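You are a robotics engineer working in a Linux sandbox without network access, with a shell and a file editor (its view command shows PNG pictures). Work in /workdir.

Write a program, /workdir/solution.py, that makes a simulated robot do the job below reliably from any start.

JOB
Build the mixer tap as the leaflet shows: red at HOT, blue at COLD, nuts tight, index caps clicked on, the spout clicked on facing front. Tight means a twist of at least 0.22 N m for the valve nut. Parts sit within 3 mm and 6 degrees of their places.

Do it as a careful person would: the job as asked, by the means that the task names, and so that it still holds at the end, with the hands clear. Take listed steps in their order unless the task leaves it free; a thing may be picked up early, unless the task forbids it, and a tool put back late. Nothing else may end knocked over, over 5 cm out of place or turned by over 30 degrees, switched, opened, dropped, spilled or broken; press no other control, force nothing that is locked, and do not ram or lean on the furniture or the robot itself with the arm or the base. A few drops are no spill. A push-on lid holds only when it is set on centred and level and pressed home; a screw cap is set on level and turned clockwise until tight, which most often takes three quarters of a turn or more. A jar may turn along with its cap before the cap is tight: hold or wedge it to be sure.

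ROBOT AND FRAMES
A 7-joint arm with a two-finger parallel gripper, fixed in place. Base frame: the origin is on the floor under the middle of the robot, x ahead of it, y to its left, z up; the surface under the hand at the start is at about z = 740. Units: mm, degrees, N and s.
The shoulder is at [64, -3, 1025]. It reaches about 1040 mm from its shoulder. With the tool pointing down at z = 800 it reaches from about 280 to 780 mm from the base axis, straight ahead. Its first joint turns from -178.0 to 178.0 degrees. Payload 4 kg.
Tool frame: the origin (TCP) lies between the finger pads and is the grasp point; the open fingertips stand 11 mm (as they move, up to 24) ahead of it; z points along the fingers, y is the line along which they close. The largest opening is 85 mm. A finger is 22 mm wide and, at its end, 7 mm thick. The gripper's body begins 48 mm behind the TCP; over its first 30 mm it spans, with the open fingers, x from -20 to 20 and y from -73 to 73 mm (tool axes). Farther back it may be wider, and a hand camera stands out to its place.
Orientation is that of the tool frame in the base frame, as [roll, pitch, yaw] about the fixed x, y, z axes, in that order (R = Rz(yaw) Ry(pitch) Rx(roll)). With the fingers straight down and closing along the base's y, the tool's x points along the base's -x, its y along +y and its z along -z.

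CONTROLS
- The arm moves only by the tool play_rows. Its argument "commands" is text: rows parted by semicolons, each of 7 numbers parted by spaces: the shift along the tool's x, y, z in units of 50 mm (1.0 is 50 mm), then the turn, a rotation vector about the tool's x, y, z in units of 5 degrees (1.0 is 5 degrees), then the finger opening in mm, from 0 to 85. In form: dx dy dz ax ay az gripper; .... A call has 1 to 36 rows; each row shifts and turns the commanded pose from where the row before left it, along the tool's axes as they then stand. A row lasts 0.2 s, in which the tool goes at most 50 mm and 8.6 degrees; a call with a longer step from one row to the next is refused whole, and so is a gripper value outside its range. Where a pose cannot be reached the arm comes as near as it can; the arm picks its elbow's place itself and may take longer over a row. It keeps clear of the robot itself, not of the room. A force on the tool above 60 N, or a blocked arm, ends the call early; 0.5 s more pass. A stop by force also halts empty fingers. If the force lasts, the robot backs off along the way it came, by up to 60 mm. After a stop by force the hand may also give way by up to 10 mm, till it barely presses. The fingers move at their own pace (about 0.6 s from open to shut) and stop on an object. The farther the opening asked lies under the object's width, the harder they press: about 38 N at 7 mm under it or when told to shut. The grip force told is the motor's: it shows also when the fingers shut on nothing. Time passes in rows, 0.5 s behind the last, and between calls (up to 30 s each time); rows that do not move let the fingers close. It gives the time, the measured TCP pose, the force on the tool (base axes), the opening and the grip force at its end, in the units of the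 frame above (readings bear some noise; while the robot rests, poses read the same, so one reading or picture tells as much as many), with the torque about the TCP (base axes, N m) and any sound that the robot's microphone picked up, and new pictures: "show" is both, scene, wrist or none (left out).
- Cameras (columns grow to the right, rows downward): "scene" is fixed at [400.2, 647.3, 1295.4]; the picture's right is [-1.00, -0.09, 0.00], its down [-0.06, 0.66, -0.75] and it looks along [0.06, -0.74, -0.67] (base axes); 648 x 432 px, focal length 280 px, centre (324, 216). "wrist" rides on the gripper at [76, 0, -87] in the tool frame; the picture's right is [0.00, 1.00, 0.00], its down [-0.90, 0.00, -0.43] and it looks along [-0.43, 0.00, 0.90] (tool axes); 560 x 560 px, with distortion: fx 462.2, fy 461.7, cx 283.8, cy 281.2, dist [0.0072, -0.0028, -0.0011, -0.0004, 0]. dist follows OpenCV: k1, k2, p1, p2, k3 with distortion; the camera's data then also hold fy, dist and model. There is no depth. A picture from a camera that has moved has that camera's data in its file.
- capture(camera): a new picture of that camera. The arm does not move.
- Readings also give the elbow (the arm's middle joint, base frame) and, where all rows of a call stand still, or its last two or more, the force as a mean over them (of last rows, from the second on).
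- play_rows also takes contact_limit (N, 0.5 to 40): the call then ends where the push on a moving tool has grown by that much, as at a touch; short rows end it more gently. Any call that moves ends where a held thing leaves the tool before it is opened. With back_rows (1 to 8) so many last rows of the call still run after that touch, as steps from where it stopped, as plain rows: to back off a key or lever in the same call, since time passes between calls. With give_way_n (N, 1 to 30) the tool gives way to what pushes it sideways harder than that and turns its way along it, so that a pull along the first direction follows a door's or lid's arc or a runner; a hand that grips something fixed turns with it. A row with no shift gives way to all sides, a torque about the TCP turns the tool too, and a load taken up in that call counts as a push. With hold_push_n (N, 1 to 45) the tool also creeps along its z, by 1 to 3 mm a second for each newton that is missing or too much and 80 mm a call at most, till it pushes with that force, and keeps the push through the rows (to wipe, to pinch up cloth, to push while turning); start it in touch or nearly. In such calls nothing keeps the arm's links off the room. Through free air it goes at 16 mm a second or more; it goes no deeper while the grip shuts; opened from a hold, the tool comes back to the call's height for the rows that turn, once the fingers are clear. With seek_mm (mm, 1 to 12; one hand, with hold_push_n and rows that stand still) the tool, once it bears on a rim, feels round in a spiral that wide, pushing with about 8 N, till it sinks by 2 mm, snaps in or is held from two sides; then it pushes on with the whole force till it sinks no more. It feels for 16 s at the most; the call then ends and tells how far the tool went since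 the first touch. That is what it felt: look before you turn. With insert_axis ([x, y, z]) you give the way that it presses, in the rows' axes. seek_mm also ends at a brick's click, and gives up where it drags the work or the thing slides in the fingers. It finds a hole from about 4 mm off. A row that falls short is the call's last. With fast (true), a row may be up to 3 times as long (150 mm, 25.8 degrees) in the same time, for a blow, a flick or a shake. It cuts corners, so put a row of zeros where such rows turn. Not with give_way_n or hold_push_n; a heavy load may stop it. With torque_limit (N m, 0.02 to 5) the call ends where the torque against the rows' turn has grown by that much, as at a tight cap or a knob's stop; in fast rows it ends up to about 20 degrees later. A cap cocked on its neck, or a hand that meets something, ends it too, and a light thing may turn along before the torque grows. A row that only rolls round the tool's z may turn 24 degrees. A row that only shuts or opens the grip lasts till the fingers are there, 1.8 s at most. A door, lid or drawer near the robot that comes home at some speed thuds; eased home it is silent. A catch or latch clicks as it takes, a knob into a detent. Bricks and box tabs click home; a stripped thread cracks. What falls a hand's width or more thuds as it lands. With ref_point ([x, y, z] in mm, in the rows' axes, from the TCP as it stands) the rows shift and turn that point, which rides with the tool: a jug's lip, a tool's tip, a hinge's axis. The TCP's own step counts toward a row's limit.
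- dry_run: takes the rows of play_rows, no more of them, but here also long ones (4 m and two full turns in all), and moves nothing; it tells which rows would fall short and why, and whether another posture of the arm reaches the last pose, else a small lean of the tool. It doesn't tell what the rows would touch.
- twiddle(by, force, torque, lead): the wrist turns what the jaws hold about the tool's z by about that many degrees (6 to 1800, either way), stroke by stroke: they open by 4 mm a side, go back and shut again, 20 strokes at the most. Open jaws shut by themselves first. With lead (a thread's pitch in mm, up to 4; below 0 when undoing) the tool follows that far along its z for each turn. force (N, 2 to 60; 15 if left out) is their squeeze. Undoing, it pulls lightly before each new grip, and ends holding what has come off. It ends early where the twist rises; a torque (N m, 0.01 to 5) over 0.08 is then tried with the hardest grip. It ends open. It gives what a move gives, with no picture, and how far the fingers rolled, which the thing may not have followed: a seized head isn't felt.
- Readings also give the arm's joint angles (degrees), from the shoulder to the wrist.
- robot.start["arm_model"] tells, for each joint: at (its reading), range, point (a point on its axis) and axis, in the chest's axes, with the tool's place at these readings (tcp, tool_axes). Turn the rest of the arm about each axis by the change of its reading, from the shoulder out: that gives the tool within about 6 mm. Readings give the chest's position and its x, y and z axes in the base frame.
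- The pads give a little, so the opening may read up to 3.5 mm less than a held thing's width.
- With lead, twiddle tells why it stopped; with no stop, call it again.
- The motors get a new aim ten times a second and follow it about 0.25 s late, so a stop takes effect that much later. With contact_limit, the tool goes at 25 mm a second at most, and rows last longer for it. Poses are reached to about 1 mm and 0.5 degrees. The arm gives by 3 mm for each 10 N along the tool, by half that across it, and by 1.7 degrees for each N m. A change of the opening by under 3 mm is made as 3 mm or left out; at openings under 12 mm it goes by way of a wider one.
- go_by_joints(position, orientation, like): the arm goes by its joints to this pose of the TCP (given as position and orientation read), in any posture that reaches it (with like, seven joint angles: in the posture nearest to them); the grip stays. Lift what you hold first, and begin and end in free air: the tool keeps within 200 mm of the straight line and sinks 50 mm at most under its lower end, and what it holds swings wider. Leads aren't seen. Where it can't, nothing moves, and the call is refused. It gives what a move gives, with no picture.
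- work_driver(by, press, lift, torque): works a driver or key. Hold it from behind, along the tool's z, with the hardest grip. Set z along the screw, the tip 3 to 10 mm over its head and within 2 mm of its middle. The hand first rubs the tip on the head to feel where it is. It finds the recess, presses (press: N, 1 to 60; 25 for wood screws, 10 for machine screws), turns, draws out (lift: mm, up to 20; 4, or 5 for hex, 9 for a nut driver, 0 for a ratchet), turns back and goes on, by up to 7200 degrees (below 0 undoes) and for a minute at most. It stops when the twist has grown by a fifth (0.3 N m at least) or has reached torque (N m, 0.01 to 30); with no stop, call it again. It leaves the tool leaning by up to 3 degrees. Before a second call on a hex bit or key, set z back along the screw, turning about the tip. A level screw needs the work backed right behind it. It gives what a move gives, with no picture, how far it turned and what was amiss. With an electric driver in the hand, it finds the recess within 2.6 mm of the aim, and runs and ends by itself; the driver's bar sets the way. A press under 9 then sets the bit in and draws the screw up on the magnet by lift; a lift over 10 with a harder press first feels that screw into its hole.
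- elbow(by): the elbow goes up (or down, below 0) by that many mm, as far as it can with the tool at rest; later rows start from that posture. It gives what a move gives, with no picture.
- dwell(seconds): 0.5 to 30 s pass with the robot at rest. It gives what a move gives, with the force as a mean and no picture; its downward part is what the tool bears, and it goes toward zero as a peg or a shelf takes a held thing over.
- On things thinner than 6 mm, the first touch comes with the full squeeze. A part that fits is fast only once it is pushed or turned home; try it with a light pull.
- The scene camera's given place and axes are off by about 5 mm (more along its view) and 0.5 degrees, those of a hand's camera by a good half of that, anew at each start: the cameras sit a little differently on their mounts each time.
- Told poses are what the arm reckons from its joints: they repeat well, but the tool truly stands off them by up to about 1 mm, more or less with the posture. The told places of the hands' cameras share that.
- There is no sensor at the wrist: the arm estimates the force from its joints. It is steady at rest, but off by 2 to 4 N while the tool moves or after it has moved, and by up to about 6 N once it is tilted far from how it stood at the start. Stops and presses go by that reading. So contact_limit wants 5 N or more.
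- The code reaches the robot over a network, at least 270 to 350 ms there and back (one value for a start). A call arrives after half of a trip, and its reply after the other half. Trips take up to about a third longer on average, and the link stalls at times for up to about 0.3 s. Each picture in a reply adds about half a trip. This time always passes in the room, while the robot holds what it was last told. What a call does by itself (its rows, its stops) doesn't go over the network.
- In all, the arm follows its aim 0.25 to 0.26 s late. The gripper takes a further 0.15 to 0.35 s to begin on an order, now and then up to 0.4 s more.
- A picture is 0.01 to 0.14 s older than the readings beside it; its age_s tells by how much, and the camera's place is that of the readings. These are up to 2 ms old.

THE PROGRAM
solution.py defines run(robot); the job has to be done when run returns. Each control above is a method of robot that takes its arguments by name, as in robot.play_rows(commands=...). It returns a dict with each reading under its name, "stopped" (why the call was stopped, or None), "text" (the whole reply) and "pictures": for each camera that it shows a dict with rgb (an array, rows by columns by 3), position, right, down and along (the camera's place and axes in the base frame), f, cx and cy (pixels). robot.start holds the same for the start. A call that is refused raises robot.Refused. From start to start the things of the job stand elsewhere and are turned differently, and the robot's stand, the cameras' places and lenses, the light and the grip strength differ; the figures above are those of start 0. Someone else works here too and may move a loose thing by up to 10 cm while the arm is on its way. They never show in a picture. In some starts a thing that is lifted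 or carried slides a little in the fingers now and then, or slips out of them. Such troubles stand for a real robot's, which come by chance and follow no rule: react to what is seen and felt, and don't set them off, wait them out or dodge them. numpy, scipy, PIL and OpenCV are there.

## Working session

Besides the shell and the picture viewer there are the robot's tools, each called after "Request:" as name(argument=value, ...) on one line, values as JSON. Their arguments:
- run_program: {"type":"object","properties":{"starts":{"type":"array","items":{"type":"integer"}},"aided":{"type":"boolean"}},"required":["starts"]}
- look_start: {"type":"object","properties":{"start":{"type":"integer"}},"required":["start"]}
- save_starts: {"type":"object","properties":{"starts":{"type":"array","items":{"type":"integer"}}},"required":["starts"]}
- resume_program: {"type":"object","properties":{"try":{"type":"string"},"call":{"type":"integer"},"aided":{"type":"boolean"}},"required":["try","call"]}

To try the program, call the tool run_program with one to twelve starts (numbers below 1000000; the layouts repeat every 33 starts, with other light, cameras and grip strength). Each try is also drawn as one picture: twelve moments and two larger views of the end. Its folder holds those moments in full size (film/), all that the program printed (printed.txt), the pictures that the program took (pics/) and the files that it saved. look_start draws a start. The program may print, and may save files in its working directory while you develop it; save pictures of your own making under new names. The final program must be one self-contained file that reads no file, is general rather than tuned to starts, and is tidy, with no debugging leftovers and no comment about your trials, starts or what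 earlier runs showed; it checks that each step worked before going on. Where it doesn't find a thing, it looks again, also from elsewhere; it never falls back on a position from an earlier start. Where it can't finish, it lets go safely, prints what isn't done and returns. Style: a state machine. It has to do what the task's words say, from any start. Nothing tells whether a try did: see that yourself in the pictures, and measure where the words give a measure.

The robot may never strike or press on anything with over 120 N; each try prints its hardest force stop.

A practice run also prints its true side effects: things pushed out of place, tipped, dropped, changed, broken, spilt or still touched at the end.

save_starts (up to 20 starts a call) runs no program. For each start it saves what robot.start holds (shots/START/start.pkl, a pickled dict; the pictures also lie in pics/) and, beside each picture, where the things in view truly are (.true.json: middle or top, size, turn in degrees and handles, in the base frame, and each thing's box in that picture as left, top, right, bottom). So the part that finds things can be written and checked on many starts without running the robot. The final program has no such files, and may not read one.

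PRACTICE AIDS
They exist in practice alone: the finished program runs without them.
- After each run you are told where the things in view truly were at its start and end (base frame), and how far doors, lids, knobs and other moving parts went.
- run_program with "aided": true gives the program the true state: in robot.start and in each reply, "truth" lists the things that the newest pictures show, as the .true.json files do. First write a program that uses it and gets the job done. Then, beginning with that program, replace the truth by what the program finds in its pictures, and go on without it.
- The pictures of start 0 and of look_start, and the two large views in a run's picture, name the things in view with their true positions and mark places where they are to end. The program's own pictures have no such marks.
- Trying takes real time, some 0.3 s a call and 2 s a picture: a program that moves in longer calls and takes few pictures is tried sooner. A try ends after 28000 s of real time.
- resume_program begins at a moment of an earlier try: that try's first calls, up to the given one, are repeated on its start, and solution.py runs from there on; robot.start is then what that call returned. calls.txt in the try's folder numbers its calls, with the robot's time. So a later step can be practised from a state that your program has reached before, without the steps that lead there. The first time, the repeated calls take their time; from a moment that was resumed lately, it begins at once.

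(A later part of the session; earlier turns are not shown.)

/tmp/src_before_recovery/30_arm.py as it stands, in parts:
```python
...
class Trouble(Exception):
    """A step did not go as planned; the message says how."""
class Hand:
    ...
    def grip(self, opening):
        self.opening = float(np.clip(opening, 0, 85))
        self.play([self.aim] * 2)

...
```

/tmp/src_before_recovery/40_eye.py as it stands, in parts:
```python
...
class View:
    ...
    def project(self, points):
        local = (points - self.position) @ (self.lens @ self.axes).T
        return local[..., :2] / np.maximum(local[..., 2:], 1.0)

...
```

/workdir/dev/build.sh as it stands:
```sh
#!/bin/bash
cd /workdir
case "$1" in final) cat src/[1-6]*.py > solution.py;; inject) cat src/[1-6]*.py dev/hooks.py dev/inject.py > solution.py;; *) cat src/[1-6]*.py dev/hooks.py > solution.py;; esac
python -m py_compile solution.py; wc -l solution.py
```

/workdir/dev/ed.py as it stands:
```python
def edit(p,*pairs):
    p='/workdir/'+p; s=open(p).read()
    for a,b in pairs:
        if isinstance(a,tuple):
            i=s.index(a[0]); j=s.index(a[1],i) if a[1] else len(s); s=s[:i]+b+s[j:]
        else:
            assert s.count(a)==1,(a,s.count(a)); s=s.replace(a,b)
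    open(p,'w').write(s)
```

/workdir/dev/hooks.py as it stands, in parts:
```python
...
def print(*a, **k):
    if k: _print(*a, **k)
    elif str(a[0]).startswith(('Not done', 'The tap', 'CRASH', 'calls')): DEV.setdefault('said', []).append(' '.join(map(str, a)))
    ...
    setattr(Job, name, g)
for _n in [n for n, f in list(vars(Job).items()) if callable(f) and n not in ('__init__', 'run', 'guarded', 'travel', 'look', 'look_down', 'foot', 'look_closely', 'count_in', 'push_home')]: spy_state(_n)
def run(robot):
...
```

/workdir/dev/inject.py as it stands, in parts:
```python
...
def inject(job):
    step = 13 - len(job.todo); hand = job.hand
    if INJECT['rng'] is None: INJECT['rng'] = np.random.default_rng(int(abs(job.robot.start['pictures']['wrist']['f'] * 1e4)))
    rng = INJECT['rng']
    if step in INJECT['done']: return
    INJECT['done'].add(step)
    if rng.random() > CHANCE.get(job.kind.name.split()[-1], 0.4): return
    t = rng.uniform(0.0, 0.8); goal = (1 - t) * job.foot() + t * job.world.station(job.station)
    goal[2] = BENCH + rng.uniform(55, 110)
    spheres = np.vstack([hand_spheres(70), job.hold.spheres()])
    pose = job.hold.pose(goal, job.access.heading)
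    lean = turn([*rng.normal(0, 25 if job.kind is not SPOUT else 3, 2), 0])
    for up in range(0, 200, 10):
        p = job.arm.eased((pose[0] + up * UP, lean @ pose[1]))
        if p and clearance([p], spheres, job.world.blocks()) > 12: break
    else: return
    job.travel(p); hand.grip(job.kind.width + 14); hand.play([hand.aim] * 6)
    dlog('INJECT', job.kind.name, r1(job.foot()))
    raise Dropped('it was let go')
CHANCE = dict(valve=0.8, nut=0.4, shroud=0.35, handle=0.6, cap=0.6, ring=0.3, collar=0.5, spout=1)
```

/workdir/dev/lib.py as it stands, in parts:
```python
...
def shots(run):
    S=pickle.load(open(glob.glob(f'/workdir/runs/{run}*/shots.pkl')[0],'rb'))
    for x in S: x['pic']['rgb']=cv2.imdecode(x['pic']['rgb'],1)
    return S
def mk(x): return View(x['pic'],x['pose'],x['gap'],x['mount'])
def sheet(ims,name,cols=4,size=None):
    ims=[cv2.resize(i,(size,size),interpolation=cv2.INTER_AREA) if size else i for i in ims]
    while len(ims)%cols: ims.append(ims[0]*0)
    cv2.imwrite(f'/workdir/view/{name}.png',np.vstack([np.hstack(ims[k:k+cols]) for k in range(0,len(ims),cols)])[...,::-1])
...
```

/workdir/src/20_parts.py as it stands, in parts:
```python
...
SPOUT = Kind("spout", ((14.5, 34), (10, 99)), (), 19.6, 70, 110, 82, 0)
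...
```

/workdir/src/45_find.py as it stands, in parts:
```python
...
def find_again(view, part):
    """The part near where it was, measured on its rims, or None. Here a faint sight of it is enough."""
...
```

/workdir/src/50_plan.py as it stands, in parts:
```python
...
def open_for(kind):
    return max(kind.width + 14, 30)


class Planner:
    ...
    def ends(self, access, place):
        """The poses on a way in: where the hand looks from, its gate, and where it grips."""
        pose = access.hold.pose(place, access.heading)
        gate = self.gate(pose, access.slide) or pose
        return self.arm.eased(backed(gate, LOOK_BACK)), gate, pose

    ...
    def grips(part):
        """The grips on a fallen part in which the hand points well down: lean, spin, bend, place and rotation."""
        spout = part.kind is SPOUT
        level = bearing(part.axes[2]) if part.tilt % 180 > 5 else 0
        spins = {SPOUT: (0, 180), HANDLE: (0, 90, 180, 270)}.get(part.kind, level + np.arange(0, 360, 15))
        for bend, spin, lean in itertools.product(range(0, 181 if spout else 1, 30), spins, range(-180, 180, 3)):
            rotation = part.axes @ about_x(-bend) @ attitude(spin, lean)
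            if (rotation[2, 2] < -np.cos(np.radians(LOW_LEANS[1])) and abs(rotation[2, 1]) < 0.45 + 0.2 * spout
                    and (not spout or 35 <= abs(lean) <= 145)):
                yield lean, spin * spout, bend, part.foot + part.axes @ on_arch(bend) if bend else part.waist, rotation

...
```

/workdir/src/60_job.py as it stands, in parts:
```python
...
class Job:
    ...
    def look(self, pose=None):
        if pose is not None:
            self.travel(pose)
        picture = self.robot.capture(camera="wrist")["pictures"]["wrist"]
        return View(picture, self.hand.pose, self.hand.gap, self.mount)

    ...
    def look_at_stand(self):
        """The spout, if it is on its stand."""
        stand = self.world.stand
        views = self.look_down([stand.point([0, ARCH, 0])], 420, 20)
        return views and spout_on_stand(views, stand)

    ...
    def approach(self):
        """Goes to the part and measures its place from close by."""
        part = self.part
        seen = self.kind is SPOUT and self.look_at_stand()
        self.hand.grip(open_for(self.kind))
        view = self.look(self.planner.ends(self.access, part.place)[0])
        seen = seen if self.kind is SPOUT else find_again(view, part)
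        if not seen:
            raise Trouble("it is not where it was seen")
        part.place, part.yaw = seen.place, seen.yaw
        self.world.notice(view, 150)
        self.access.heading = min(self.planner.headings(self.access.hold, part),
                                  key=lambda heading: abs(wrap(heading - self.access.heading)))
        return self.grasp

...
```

```bash
cd /workdir && for s in 93 94; do grep -B9 "INJECT spout \[" runs/025_start$s/log.txt | cut -c1-170; done; grep -h INJECT runs/025_start9[34]/log.txt
```

```text
   #848 play t2089  aim [725.1, -106.3, 822.0] at [725.2, -106.2, 866.7] [179.8, -39.9, 0.0] F [-1.1, 0.7, -1.2] T [-0.21, -0.18, -0.22] g 19.6 q3 -12 
CARRY spout middle
   #849 play t2090  aim [725.1, -106.3, 867.0] at [725.3, -106.1, 865.9] [179.8, -39.9, 0.0] F [-1.6, 0.3, -1.5] T [-0.14, -0.29, -0.19] g 19.6 q3 -12 
      TRUE swan neck spout [725.0, -47.0, 882.0] yaw -180.0 tilt 0 [796.0, 969.0]
   #850 capture 180
   #851 play t2093 {'contact_limit': 14.0} aim [725.1, -106.3, 867.0] at [724.8, -106.2, 899.2] [179.8, -39.9, 0.0] F [-0.8, 0.1, -1.4] T [-0.04, 0.0, -0.08] g 19.6 q3 -4
   #852 go_b t2101  aim [675.7, -56.7, 918.5] at [676.2, -57.0, 919.3] [-176.2, -41.9, -2.7] F [-0.3, -0.1, -3.1] T [0.06, -0.12, -0.11] g 19.6 q3 -4 
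   #853 play t2103  aim [675.7, -56.7, 918.5] at [676.2, -56.4, 918.7] [-175.9, -42.1, -2.9] F [-1.2, 0.2, -0.2] T [-0.17, -0.23, -0.1] g 33.6 q3 -3 
   #854 play t2105  aim [675.7, -56.7, 918.5] at [675.9, -56.3, 918.3] [-175.8, -42.1, -2.9] F [-1.4, 0.3, -0.3] T [-0.19, -0.27, -0.09] g 33.6 q3 -3 
INJECT spout [679.0, -52.5, 849.0]
   #741 play t1818  aim [725.0, -55.1, 822.0] at [725.1, -55.3, 866.2] [-179.9, -39.9, -0.2] F [-1.1, -2.8, -1.4] T [0.51, -0.15, 0.1] g 19.6 q3 -8 
CARRY spout middle
   #742 play t1820  aim [725.0, -55.1, 867.0] at [725.6, -55.1, 866.9] [-179.9, -39.9, -0.2] F [-1.2, -2.7, -1.0] T [0.49, -0.13, 0.1] g 19.6 q3 -8 
      TRUE swan neck spout [725.0, 4.0, 883.0] yaw 180.0 tilt 0 [797.0, 970.0]
   #743 capture 138
   #744 play t1822 {'contact_limit': 14.0} aim [725.0, -55.1, 867.0] at [725.7, -55.4, 900.3] [-179.9, -39.9, -0.2] F [-0.8, -2.3, -1.3] T [0.32, -0.15, -0.01] g 19.6 q3 
   #745 go_b t1828  aim [676.1, -5.5, 918.9] at [676.2, -5.9, 919.3] [-176.3, -42.3, -2.9] F [-2.4, -2.2, -0.9] T [0.47, -0.23, 0.19] g 19.6 q3 -2 
   #746 play t1830  aim [676.1, -5.5, 918.9] at [676.1, -5.6, 919.3] [-176.1, -42.4, -2.9] F [-0.8, -3.3, 1.4] T [0.75, -0.21, 0.3] g 33.6 q3 -1 
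   #747 play t1832  aim [676.1, -5.5, 918.9] at [676.1, -5.7, 918.9] [-176.1, -42.4, -3.0] F [-0.9, -3.1, 1.4] T [0.73, -0.22, 0.29] g 33.6 q3 -1 
INJECT spout [678.8, -2.2, 849.1]
INJECT red valve [596.8, 193.4, 817.5]
INJECT cross handle [803.4, -197.4, 820.6]
INJECT spout collar [529.0, -88.4, 837.6]
INJECT spout [679.0, -52.5, 849.0]
INJECT red valve [562.5, 138.8, 837.7]
INJECT cross handle [667.6, 341.4, 823.1]
INJECT spout collar [573.0, -119.7, 817.0]
INJECT spout [678.8, -2.2, 849.1]
```

```bash
cd /workdir && python - <<'E'
exec(open('/workdir/dev/ed.py').read())
edit('dev/inject.py',("int(abs(job.robot.start['pictures']['wrist']['f'] * 1e4))","int(np.asarray(job.robot.start['pictures']['wrist']['rgb'], float).sum())"),
("t = rng.uniform(0.0, 0.8)","t = rng.uniform(0.0, 0.8) ** 1.5"),
("rng.uniform(55, 110)","rng.uniform(55, 150)"),
("rng.normal(0, 25 if","rng.normal(0, 18 if"),
("dict(valve=0.8, nut=0.4, shroud=0.35, handle=0.6, cap=0.6, ring=0.3, collar=0.5, spout=1)","dict(valve=0.25, nut=0.3, shroud=0.3, handle=0.3, cap=0.45, ring=0.4, collar=0.3, spout=1)"))
edit('src/50_plan.py',("35 <= abs(lean) <= 145","50 <= abs(lean) <= 130"))
edit('src/60_job.py',
(('''        part = self.part
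        seen = self.kind is SPOUT and''','''        if not seen:
            raise Trouble("it is not where'''),'''        part = self.part
        on_stand = self.look_at_stand() if self.kind is SPOUT else None
        self.hand.grip(open_for(self.kind))
        view = self.look(self.planner.ends(self.access, part.place)[0])
        seen = on_stand if self.kind is SPOUT else find_again(view, part)
'''))
edit('dev/hooks.py',("'look_closely', ","'look_closely', 'look_at_stand', "))
E
dev/build.sh inject
```

```text
1955 solution.py
```

Request:
run_program(starts=[98,115,116,117,118,119], aided=true)

```text
start 98: the program ran to its end; ended at 746 s after 298 calls; force stops 0; side effects: none; picture: runs/027_start98/film.png
truly, at the start (base frame, mm): red valve middle [106.0, -684.0, 771.0], turned 86.0 degrees; valve shroud middle [214.0, -671.0, 753.0], turned 9.0 degrees; cross handle middle [224.0, -357.0, 750.0], turned 165.0 degrees; blue valve middle [167.0, -443.0, 771.0], turned 52.0 degrees; valve shroud middle [-76.0, -448.0, 753.0], turned -93.0 degrees; cross handle middle [-262.0, -401.0, 750.0], turned 81.0 degrees; bearing ring middle [305.0, -656.0, 744.0], turned 138.0 degrees; spout collar middle [10.0, -459.0, 747.0], turned -180.0 degrees; valve nut middle [297.0, -589.0, 748.0], turned -158.0 degrees; red index cap middle [367.0, -530.0, 747.0], turned 13.0 degrees; valve nut middle [-168.0, -647.0, 748.0], turned -79.0 degrees; blue index cap middle [-191.0, -447.0, 747.0], turned 120.0 degrees; swan neck spout middle [4.0, -675.0, 838.0], turned 90.0 degrees
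truly, at the end (base frame, mm): red valve middle [100.0, -718.0, 750.0], turned 80.0 degrees; valve shroud middle [217.0, -674.0, 753.0], turned 9.0 degrees; cross handle middle [224.0, -357.0, 750.0], turned 165.0 degrees; blue valve middle [167.0, -443.0, 771.0], turned 52.0 degrees; valve shroud middle [-76.0, -448.0, 753.0], turned -93.0 degrees; cross handle middle [-262.0, -401.0, 750.0], turned 81.0 degrees; bearing ring middle [305.0, -656.0, 744.0], turned 138.0 degrees; spout collar middle [10.0, -459.0, 747.0], turned -180.0 degrees; valve nut middle [297.0, -589.0, 748.0], turned -158.0 degrees; red index cap middle [367.0, -530.0, 747.0], turned 13.0 degrees; valve nut middle [-168.0, -647.0, 748.0], turned -79.0 degrees; blue index cap middle [-191.0, -447.0, 747.0], turned 120.0 degrees; swan neck spout middle [4.0, -675.0, 838.0], turned 90.0 degrees
Not done: red valve (hot) 13 calls 296 sim 746.3 real 441

start 115: the program ran to its end; ended at 2656 s after 911 calls; force stops 0; side effects: none; picture: runs/027_start115/film.png
truly, at the start (base frame, mm): red valve middle [517.0, 289.0, 771.0], turned -18.0 degrees; valve shroud middle [728.0, 250.0, 753.0], turned -132.0 degrees; cross handle middle [714.0, 339.0, 750.0], turned -79.0 degrees; blue valve middle [864.0, -112.0, 771.0], turned 75.0 degrees; valve shroud middle [417.0, -86.0, 753.0], turned 61.0 degrees; cross handle middle [472.0, 128.0, 750.0], turned -40.0 degrees; bearing ring middle [749.0, 153.0, 744.0], turned -82.0 degrees; spout collar middle [717.0, -308.0, 747.0], turned 27.0 degrees; valve nut middle [600.0, 303.0, 748.0], turned 52.0 degrees; red index cap middle [474.0, 231.0, 747.0], turned -171.0 degrees; valve nut middle [493.0, -171.0, 748.0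], turned -79.0 degrees; blue index cap middle [580.0, -158.0, 747.0], turned -85.0 degrees; swan neck spout middle [725.0, 4.0, 838.0], turned 180.0 degrees
truly, at the end (base frame, mm): valve shroud middle [600.0, -21.0, 813.0], turned -134.0 degrees; cross handle middle [600.0, -21.0, 836.0], turned 180.0 degrees; blue valve middle [600.0, -21.0, 825.0], turned 80.0 degrees; valve shroud middle [600.0, 159.0, 813.0], turned 104.0 degrees; cross handle middle [600.0, 159.0, 836.0], turned -1.0 degrees; bearing ring middle [782.0, 146.0, 744.0], turned -87.0 degrees; spout collar middle [717.0, -308.0, 747.0], turned 27.0 degrees; red index cap middle [600.0, 160.0, 855.0], turned 123.0 degrees; blue index cap middle [548.0, -197.0, 749.0], turned 119.0 degrees; swan neck spout middle [725.0, 4.0, 838.0], turned 180.0 degrees
Not done: blue index cap (cold) 4 calls 908 sim 2655.3 real 1239

start 116: the program ran to its end; ended at 2192 s after 916 calls; force stops 0; side effects: none; picture: runs/027_start116/film.png
truly, at the start (base frame, mm): red valve middle [481.0, -88.0, 771.0], turned -162.0 degrees; valve shroud middle [441.0, -25.0, 753.0], turned 11.0 degrees; cross handle middle [556.0, 319.0, 750.0], turned 142.0 degrees; blue valve middle [650.0, -365.0, 771.0], turned 145.0 degrees; valve shroud middle [827.0, -99.0, 753.0], turned 120.0 degrees; cross handle middle [418.0, -352.0, 750.0], turned 84.0 degrees; bearing ring middle [712.0, 44.0, 744.0], turned -176.0 degrees; spout collar middle [439.0, -212.0, 747.0], turned 57.0 degrees; valve nut middle [662.0, 169.0, 748.0], turned -112.0 degrees; red index cap middle [568.0, 167.0, 747.0], turned 8.0 degrees; valve nut middle [678.0, -244.0, 748.0], turned -50.0 degrees; blue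 index cap middle [506.0, -240.0, 747.0], turned -58.0 degrees; swan neck spout middle [725.0, -96.0, 838.0], turned 180.0 degrees
truly, at the end (base frame, mm): red valve middle [601.0, 60.0, 825.0], turned -144.0 degrees; valve shroud middle [600.0, 59.0, 813.0], turned 62.0 degrees; cross handle middle [601.0, -121.0, 836.0], turned 90.0 degrees; blue valve middle [600.0, -120.0, 825.0], turned 78.0 degrees; valve shroud middle [601.0, -120.0, 813.0], turned 50.0 degrees; cross handle middle [601.0, 60.0, 836.0], turned 180.0 degrees; bearing ring middle [712.0, 44.0, 744.0], turned -176.0 degrees; spout collar middle [439.0, -212.0, 747.0], turned 57.0 degrees; red index cap middle [441.0, 63.0, 749.0], turned -80.0 degrees; blue index cap middle [506.0, -240.0, 747.0], turned -58.0 degrees; swan neck spout middle [725.0, -96.0, 838.0], turned 180.0 degrees
Not done: red index cap (hot) 5 calls 916 sim 2191.4 real 1145

start 117: the program ran to its end; ended at 1284 s after 526 calls; force stops 0; side effects: none; picture: runs/027_start117/film.png
truly, at the start (base frame, mm): red valve middle [568.0, 157.0, 771.0], turned 127.0 degrees; valve shroud middle [716.0, 87.0, 753.0], turned 94.0 degrees; cross handle middle [663.0, 278.0, 750.0], turned -48.0 degrees; blue valve middle [457.0, 37.0, 771.0], turned 175.0 degrees; valve shroud middle [808.0, -307.0, 753.0], turned 166.0 degrees; cross handle middle [660.0, -345.0, 750.0], turned 166.0 degrees; bearing ring middle [759.0, 349.0, 744.0], turned 172.0 degrees; spout collar middle [439.0, -298.0, 747.0], turned 145.0 degrees; valve nut middle [725.0, 171.0, 748.0], turned -108.0 degrees; red index cap middle [454.0, 174.0, 747.0], turned -101.0 degrees; valve nut middle [632.0, -256.0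, 748.0], turned -110.0 degrees; blue index cap middle [523.0, -300.0, 747.0], turned -54.0 degrees; swan neck spout middle [725.0, -96.0, 838.0], turned -180.0 degrees
truly, at the end (base frame, mm): valve shroud middle [600.0, 59.0, 813.0], turned 118.0 degrees; cross handle middle [600.0, 59.0, 836.0], turned 0.0 degrees; valve shroud middle [601.0, -121.0, 813.0], turned -158.0 degrees; cross handle middle [600.0, -121.0, 836.0], turned 180.0 degrees; spout collar middle [600.0, -31.0, 815.0], turned 135.0 degrees; red index cap middle [600.0, 59.0, 855.0], turned -117.0 degrees; blue index cap middle [600.0, -121.0, 855.0], turned -34.0 degrees; swan neck spout middle [541.0, -31.0, 908.0], turned -89.0 degrees
calls 526 sim 1284.0 real 676 0 calls 526 sim 1284.0 real 676

start 118: the program ran to its end; ended at 2865 s after 1092 calls; force stops 0; side effects: none; picture: runs/027_start118/film.png
truly, at the start (base frame, mm): red valve middle [653.0, 303.0, 771.0], turned -117.0 degrees; valve shroud middle [652.0, 137.0, 753.0], turned -176.0 degrees; cross handle middle [424.0, 339.0, 750.0], turned 12.0 degrees; blue valve middle [669.0, -250.0, 771.0], turned -35.0 degrees; valve shroud middle [843.0, -95.0, 753.0], turned -79.0 degrees; cross handle middle [380.0, -213.0, 750.0], turned 144.0 degrees; bearing ring middle [444.0, 61.0, 744.0], turned 114.0 degrees; spout collar middle [828.0, 8.0, 747.0], turned 148.0 degrees; valve nut middle [670.0, 205.0, 748.0], turned -105.0 degrees; red index cap middle [513.0, 330.0, 747.0], turned -18.0 degrees; valve nut middle [652.0, -130.0, 748.0], turned -68.0 degrees; blue index cap middle [517.0, -173.0, 747.0], turned 102.0 degrees; swan neck spout middle [675.0, 4.0, 838.0], turned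 180.0 degrees
truly, at the end (base frame, mm): valve shroud middle [550.0, -21.0, 813.0], turned 106.0 degrees; cross handle middle [550.0, 160.0, 836.0], turned 0.0 degrees; valve shroud middle [550.0, 160.0, 813.0], turned -49.0 degrees; cross handle middle [550.0, -20.0, 836.0], turned 0.0 degrees; spout collar middle [550.0, 70.0, 815.0], turned 166.0 degrees; red index cap middle [551.0, 160.0, 855.0], turned 86.0 degrees; blue index cap middle [550.0, -20.0, 855.0], turned 120.0 degrees; swan neck spout middle [662.0, 37.0, 758.0], turned 73.0 degrees
Not done: spout (middle) 1 calls 1090 sim 2865.1 real 1470

start 119: the program ran to its end; ended at 2019 s after 807 calls; force stops 0; side effects: none; picture: runs/027_start119/film.png
truly, at the start (base frame, mm): red valve middle [467.0, 111.0, 771.0], turned -139.0 degrees; valve shroud middle [702.0, 397.0, 753.0], turned 34.0 degrees; cross handle middle [434.0, 506.0, 750.0], turned 119.0 degrees; blue valve middle [804.0, -28.0, 771.0], turned -127.0 degrees; valve shroud middle [426.0, -97.0, 753.0], turned 58.0 degrees; cross handle middle [650.0, -163.0, 750.0], turned 60.0 degrees; bearing ring middle [463.0, 309.0, 744.0], turned -146.0 degrees; spout collar middle [489.0, -4.0, 747.0], turned 128.0 degrees; valve nut middle [620.0, 441.0, 748.0], turned -156.0 degrees; red index cap middle [603.0, 378.0, 747.0], turned -58.0 degrees; valve nut middle [646.0, -73.0, 748.0], turned -114.0 degrees; blue index cap middle [667.0, -9.0, 747.0], turned -85.0 degrees; swan neck spout middle [725.0, 104.0, 838.0], turned 180.0 degrees
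truly, at the end (base frame, mm): valve shroud middle [599.0, 80.0, 813.0], turned 30.0 degrees; cross handle middle [600.0, 260.0, 836.0], turned 90.0 degrees; blue valve middle [600.0, 80.0, 825.0], turned -117.0 degrees; valve shroud middle [600.0, 260.0, 813.0], turned 106.0 degrees; cross handle middle [600.0, 80.0, 836.0], turned 90.0 degrees; bearing ring middle [463.0, 309.0, 744.0], turned -146.0 degrees; spout collar middle [489.0, -4.0, 747.0], turned 128.0 degrees; red index cap middle [599.0, 260.0, 855.0], turned -43.0 degrees; blue index cap middle [767.0, 329.0, 750.0], turned 64.0 degrees; swan neck spout middle [725.0, 104.0, 838.0], turned 180.0 degrees
Not done: blue index cap (cold) 4 calls 806 sim 2019.2 real 1024
```

```bash
cd /workdir && cat > dev/rec.sh <<'E'
#!/bin/bash
# the setbacks of a run, with the true places that changed just before:  rec.sh RUN LINES [KIND]
for d in /workdir/runs/$1*; do echo "== $(basename $d)"; awk -v k="$3" '/^(CHOOSE|ADVANCE)/{on=($0 ~ k)} !on{next} /TRUE/{if($0 ~ k) t=$0; next} /^(INJECT|COUNT_SETBACK|Traceback|   fallen|   hold lean|DRAG|FIT)/{ if(t!="" && $0 ~ /fallen|COUNT|FIT/){print t; t=""} print}' $d/log.txt | grep -v "lies at a tilt" | sed -E 's/COUNT_SETBACK/ SB/; s/^ *TRUE/   T/; s/(red |blue |valve |cross |bearing |swan neck |index )+//; s/ (hot|cold|middle)//' | cut -c1-110 | uniq -c | sed 's/^ *1 //' | head -${2:-40}; done
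E
dev/rec.sh 027_start98 14 "red valve"; dev/rec.sh 027_start115 22 "blue index";  dev/rec.sh 027_start116 14 "red index"; dev/rec.sh 027_start119 14 "blue index";  dev/rec.sh 027_start118 26 "spout( middle| \\\\[)"; dev/rec.sh 027_start117 20 "spout( middle| \\\\[)"
```

```text
== 027_start98
INJECT [133.0, -637.4, 821.6]
   T [164.0, -675.0, 751.0] yaw 119.0 tilt 90 [736.0, 765.0]
 SB it was let go
   fallen [146.6, -684.3, 749.9] axis [0.88, 0.48, 0.04] S 0.26
   hold lean 60 [-8.6, 0.0, 26.0] [0, 90]
   T [87.0, -714.0, 749.0] yaw 88.0 tilt 98 [730.0, 769.0]
 SB it slipped out of the fingers
   fallen [107.2, -718.5, 750.9] axis [-0.96, 0.22, -0.14] S 0.25
DRAG
   T [100.0, -718.0, 750.0] yaw 80.0 tilt 95 [732.0, 767.0]
 SB it is nowhere to be seen
   fallen [120.6, -722.3, 750.8] axis [-0.97, 0.21, -0.1] S 0.27
DRAG
 SB the fingers cannot get at it
== 027_start115
INJECT cap [585.6, -159.5, 799.4]
   T cap [629.0, -149.0, 747.0] yaw -23.0 tilt 180 [740.0, 755.0]
 SB cap it was let go
   fallen [629.0, -150.7, 744.6] axis [-0.0, 0.0, -1.0] S 0.13
   hold lean -171 [0.8, -0.0, 16.3] [180]
   T cap [629.0, -151.0, 747.0] yaw 32.0 tilt 180 [740.0, 755.0]
   fallen [628.3, -152.7, 744.6] axis [0.0, 0.0, -1.0] S 0.13
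   hold lean -171 [0.8, 0.0, 16.4] [180]
   T cap [631.0, -151.0, 747.0] yaw -37.0 tilt 180 [740.0, 755.0]
   fallen [630.7, -153.1, 744.6] axis [-0.0, -0.0, -1.0] S 0.13
 SB cap the fingers closed to 0 mm, not on it
   T cap [546.0, -197.0, 747.0] yaw -38.0 tilt 180 [740.0, 755.0]
   fallen [544.8, -198.5, 744.9] axis [-0.0, 0.0, -1.0] S 0.13
   hold lean -180 [0.1, -0.0, 14.6] [180]
   T cap [550.0, -191.0, 747.0] yaw -27.0 tilt 180 [740.0, 755.0]
   fallen [549.4, -192.4, 744.5] axis [-0.0, 0.0, -1.0] S 0.14
   hold lean -171 [1.4, 0.0, 16.5] [180]
   fallen [549.0, -192.5, 745.0] axis [-0.0, 0.0, -1.0] S 0.13
   hold lean -180 [-0.1, -0.0, 13.9] [180]
   fallen [549.5, -192.6, 744.5] axis [-0.0, -0.0, -1.0] S 0.14
   hold lean -171 [1.1, -0.0, 16.5] [180]
   fallen [550.0, -192.7, 744.7] axis [0.0, -0.0, -1.0] S 0.13
== 027_start116
INJECT cap [584.7, 106.0, 838.7]
   T cap [441.0, 63.0, 749.0] yaw -80.0 tilt 86 [736.0, 762.0]
 SB cap it was let go
     12  SB cap it is not where it was seen
== 027_start119
INJECT cap [627.2, 54.4, 875.8]
   T cap [763.0, 341.0, 749.0] yaw 60.0 tilt 86 [736.0, 762.0]
 SB cap it was let go
   fallen [762.9, 340.3, 748.7] axis [0.89, -0.45, 0.05] S 0.15
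DRAG cap
   T cap [767.0, 329.0, 750.0] yaw 64.0 tilt 137 [736.0, 764.0]
 SB cap it is nowhere to be seen
   fallen [764.9, 327.7, 746.2] axis [0.22, 0.01, -0.97] S 0.14
DRAG cap
 SB cap the fingers cannot get at it
   fallen [765.1, 327.9, 746.2] axis [0.22, -0.01, -0.98] S 0.13
DRAG cap
 SB cap the fingers cannot get at it
   fallen [765.0, 328.2, 745.9] axis [0.17, 0.03, -0.98] S 0.14
== 027_start118
INJECT spout [625.1, -2.4, 801.0]
   T spout [661.0, 38.0, 758.0] yaw 72.0 tilt 94 [731.0, 785.0]
 SB spout it was let go
   fallen [684.1, -16.0, 765.0] axis [0.94, 0.34, -0.04] S 0.17
 SB spout the fingers closed to 23 mm, not on it
   fallen [684.1, -15.9, 764.4] axis [0.94, 0.34, -0.05] S 0.15
 SB spout the fingers closed to 23 mm, not on it
   fallen [684.1, -15.9, 765.4] axis [0.94, 0.34, -0.04] S 0.16
 SB spout the fingers closed to 23 mm, not on it
   fallen [684.2, -15.8, 765.2] axis [0.94, 0.34, -0.04] S 0.16
 SB spout the fingers closed to 23 mm, not on it
   fallen [684.2, -15.8, 764.7] axis [0.94, 0.34, -0.03] S 0.17
 SB spout the fingers closed to 23 mm, not on it
   fallen [682.6, -17.3, 752.5] axis [0.95, 0.32, -0.03] S 0.12
 SB spout the fingers closed to 23 mm, not on it
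== 027_start117
INJECT spout [712.2, -143.0, 872.6]
   T spout [906.0, -276.0, 752.0] yaw -27.0 tilt 92 [735.0, 770.0]
 SB spout it was let go
   fallen [887.7, -334.9, 756.3] axis [-0.97, 0.24, -0.01] S 0.26
   T spout [906.0, -278.0, 798.0] yaw -15.0 tilt 94 [777.0, 818.0]
FIT spout
```

```bash
cd /workdir && cat > dev/t12.py <<'E'
exec(open('/workdir/dev/lib.py').read())
def crop(x,c,h=110,size=330):
    p=mk(x).project(np.array(c,float)); k=size/(2*h)
    return cv2.warpAffine(x['pic']['rgb'],np.array([[k,0,size/2-k*p[0]],[0,k,size/2-k*p[1]]]),(size,size),flags=cv2.INTER_CUBIC)
if __name__=='__main__':
  ims=[]
  for r,st,c,k,h in (('027_start98',0,[87,-714,750],4,200),('027_start116',8,[441,63,749],0,50),('027_start119',9,[763,341,749],0,110)):
    S=[x for x in shots(r) if x['step']==st and x['state']=='examine']
    print(len(S)); ims+=[crop(x,c,h) for x in S[k:k+4]]
  sheet(ims,'s',4)
E
python dev/t12.py; grep -A14 "^DRAG" runs/027_start119/log.txt | head -16 | cut -c1-200; grep -h "leaflet" runs/027_start119/log.txt runs/027_start98/log.txt | head -3
```

```text
18
47
14
DRAG blue index cap cold
   #622 play t1597  aim [730.3, 270.9, 888.1] at [730.4, 271.1, 888.2] [179.9, -46.3, 66.3] F [1.7, 2.1, -1.1] T [-0.03, 0.0, -0.06] g 0.0 q3 -4 
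   #623 play t1600 {'contact_limit': 14.0} aim [730.3, 270.9, 888.1] at [730.4, 270.9, 930.6] [179.9, -46.3, 66.3] F [0.9, 2.0, -1.1] T [0.1, -0.01, -0.21] g 0.0 q3 -2 
   #624 go_b t1604  aim [666.7, 319.0, 852.1] at [666.9, 319.4, 851.9] [175.2, -10.9, 84.7] F [-0.3, -0.5, -0.9] T [0.21, -0.05, -0.09] g 0.0 q3 -2 
   #625 go_b t1607  aim [724.2, 356.4, 930.0] at [724.0, 357.0, 930.5] [143.1, 16.4, 80.5] F [2.6, -0.4, -0.7] T [0.01, 0.39, -0.17] g 0.0 q3 1 
   #626 play t1612 {'contact_limit': 14.0} aim [724.2, 356.4, 930.0] at [723.6, 356.7, 820.7] [143.1, 16.4, 80.5] F [0.4, 0.5, 2.7] T [0.17, 0.22, -0.28] g 0.0 q3 3 
   #627 play t1615 {'contact_limit': 14.0} aim [724.2, 356.4, 820.6] at [745.1, 344.7, 791.0] [143.1, 16.4, 80.5] F [0.1, -1.2, 2.3] T [0.27, 0.25, 0.0] g 0.0 q3 3 
   #628 play t1617 {'contact_limit': 10.0} aim [745.4, 344.2, 791.5] at [751.5, 340.3, 785.9] [143.1, 16.4, 80.5] F [1.1, 0.1, 1.0] T [0.24, 0.3, -0.21] g 0.0 q3 3 
   #629 play t1619 {'contact_limit': 10.0} aim [752.0, 340.4, 786.3] at [752.7, 342.1, 781.5] [142.4, 16.0, 80.4] F [1.3, 1.1, 2.7] T [-0.03, 0.32, -0.25] g 0.0 q3 4 stopped in row 8: TOUCH
   #630 play t1621  aim [752.0, 340.4, 781.5] at [752.6, 342.2, 781.2] [142.6, 16.4, 80.4] F [1.2, 1.2, 5.5] T [0.1, 0.27, -0.23] g 0.0 q3 4 
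   #631 play t1625 {'contact_limit': 14.0} aim [752.7, 342.1, 780.0] at [699.1, 327.7, 779.2] [142.8, 16.4, 80.5] F [0.0, 1.3, 1.3] T [0.11, 0.08, -0.22] g 0.0 q3 6 
   #632 play t1627  aim [699.6, 327.9, 780.0] at [671.2, 344.4, 817.4] [142.8, 16.4, 80.5] F [-0.3, 0.1, 1.4] T [0.25, 0.01, -0.22] g 0.0 q3 6 
WITHDRAW blue index cap cold
   #633 play t1629  aim [671.7, 343.9, 818.3] at [671.3, 344.2, 817.2] [142.8, 16.4, 80.5] F [-0.5, 0.1, 1.5] T [0.25, 0.01, -0.22] g 13.9 q3 6 
   #634 play t1631  aim [671.7, 343.9, 818.3] at [643.4, 360.5, 855.5] [142.8, 16.4, 80.5] F [0.3, 2.1, 1.9] T [0.08, 0.41, -0.23] g 13.9 q3 5 
--
      TRUE leaflet [243.0, -825.0, 873.0] yaw -178.0 tilt 0 [740.0, 1005.0]
```

```bash
cd /workdir; ls; wc -l src/* dev/*; cat dev/t12.py; cat dev/build.sh
```

```text
__pycache__
dev
pics
runs
shots
solution.py
src
start0
view
    77 src/10_head.py
   124 src/20_parts.py
   211 src/30_arm.py
   197 src/40_eye.py
   134 src/45_find.py
   223 src/46_outline.py
    82 src/48_world.py
   311 src/50_plan.py
   510 src/60_job.py
     4 dev/build.sh
    34 dev/collect.py
     5 dev/data.py
     8 dev/ed.py
    52 dev/exp_drop.py
    10 dev/fall.pkl
    34 dev/fall.py
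    63 dev/hooks.py
    23 dev/inject.py
    29 dev/lib.py
    67 dev/lib0.py
    58 dev/lib1.py
    19 dev/m1.py
    13 dev/mont.py
     1 dev/pr.sh
     3 dev/rec.sh
    14 dev/sheet.py
    13 dev/shots.py
     3 dev/sum.sh
    15 dev/t1.py
    15 dev/t10.py
    17 dev/t11.py
    10 dev/t12.py
    24 dev/t13.py
    10 dev/t14.py
    14 dev/t15.py
    17 dev/t16.py
    20 dev/t2.py
     5 dev/t3.py
    29 dev/t4.py
    20 dev/t5.py
    33 dev/t6.py
    25 dev/t7.py
    21 dev/t8.py
     7 dev/t9.py
    25 dev/t_cal.py
    35 dev/t_det.py
    24 dev/t_dim.py
    31 dev/t_find.py
    15 dev/t_hard.py
    20 dev/t_hard2.py
     6 dev/t_hard3.py
    28 dev/t_plan.py
    25 dev/t_rec.py
     9 dev/t_sp.py
    42 dev/vis0.py
  2864 total
exec(open('/workdir/dev/lib.py').read())
def crop(x,c,h=110,size=330):
    p=mk(x).project(np.array(c,float)); k=size/(2*h)
    return cv2.warpAffine(x['pic']['rgb'],np.array([[k,0,size/2-k*p[0]],[0,k,size/2-k*p[1]]]),(size,size),flags=cv2.INTER_CUBIC)
if __name__=='__main__':
  ims=[]
  for r,st,c,k,h in (('027_start98',0,[87,-714,750],4,200),('027_start116',8,[441,63,749],0,50),('027_start119',9,[763,341,749],0,110)):
    S=[x for x in shots(r) if x['step']==st and x['state']=='examine']
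    print(len(S)); ims+=[crop(x,c,h) for x in S[k:k+4]]
  sheet(ims,'s',4)
#!/bin/bash
cd /workdir
case "$1" in final) cat src/[1-6]*.py > solution.py;; inject) cat src/[1-6]*.py dev/hooks.py dev/inject.py > solution.py;; *) cat src/[1-6]*.py dev/hooks.py > solution.py;; esac
python -m py_compile solution.py; wc -l solution.py
```

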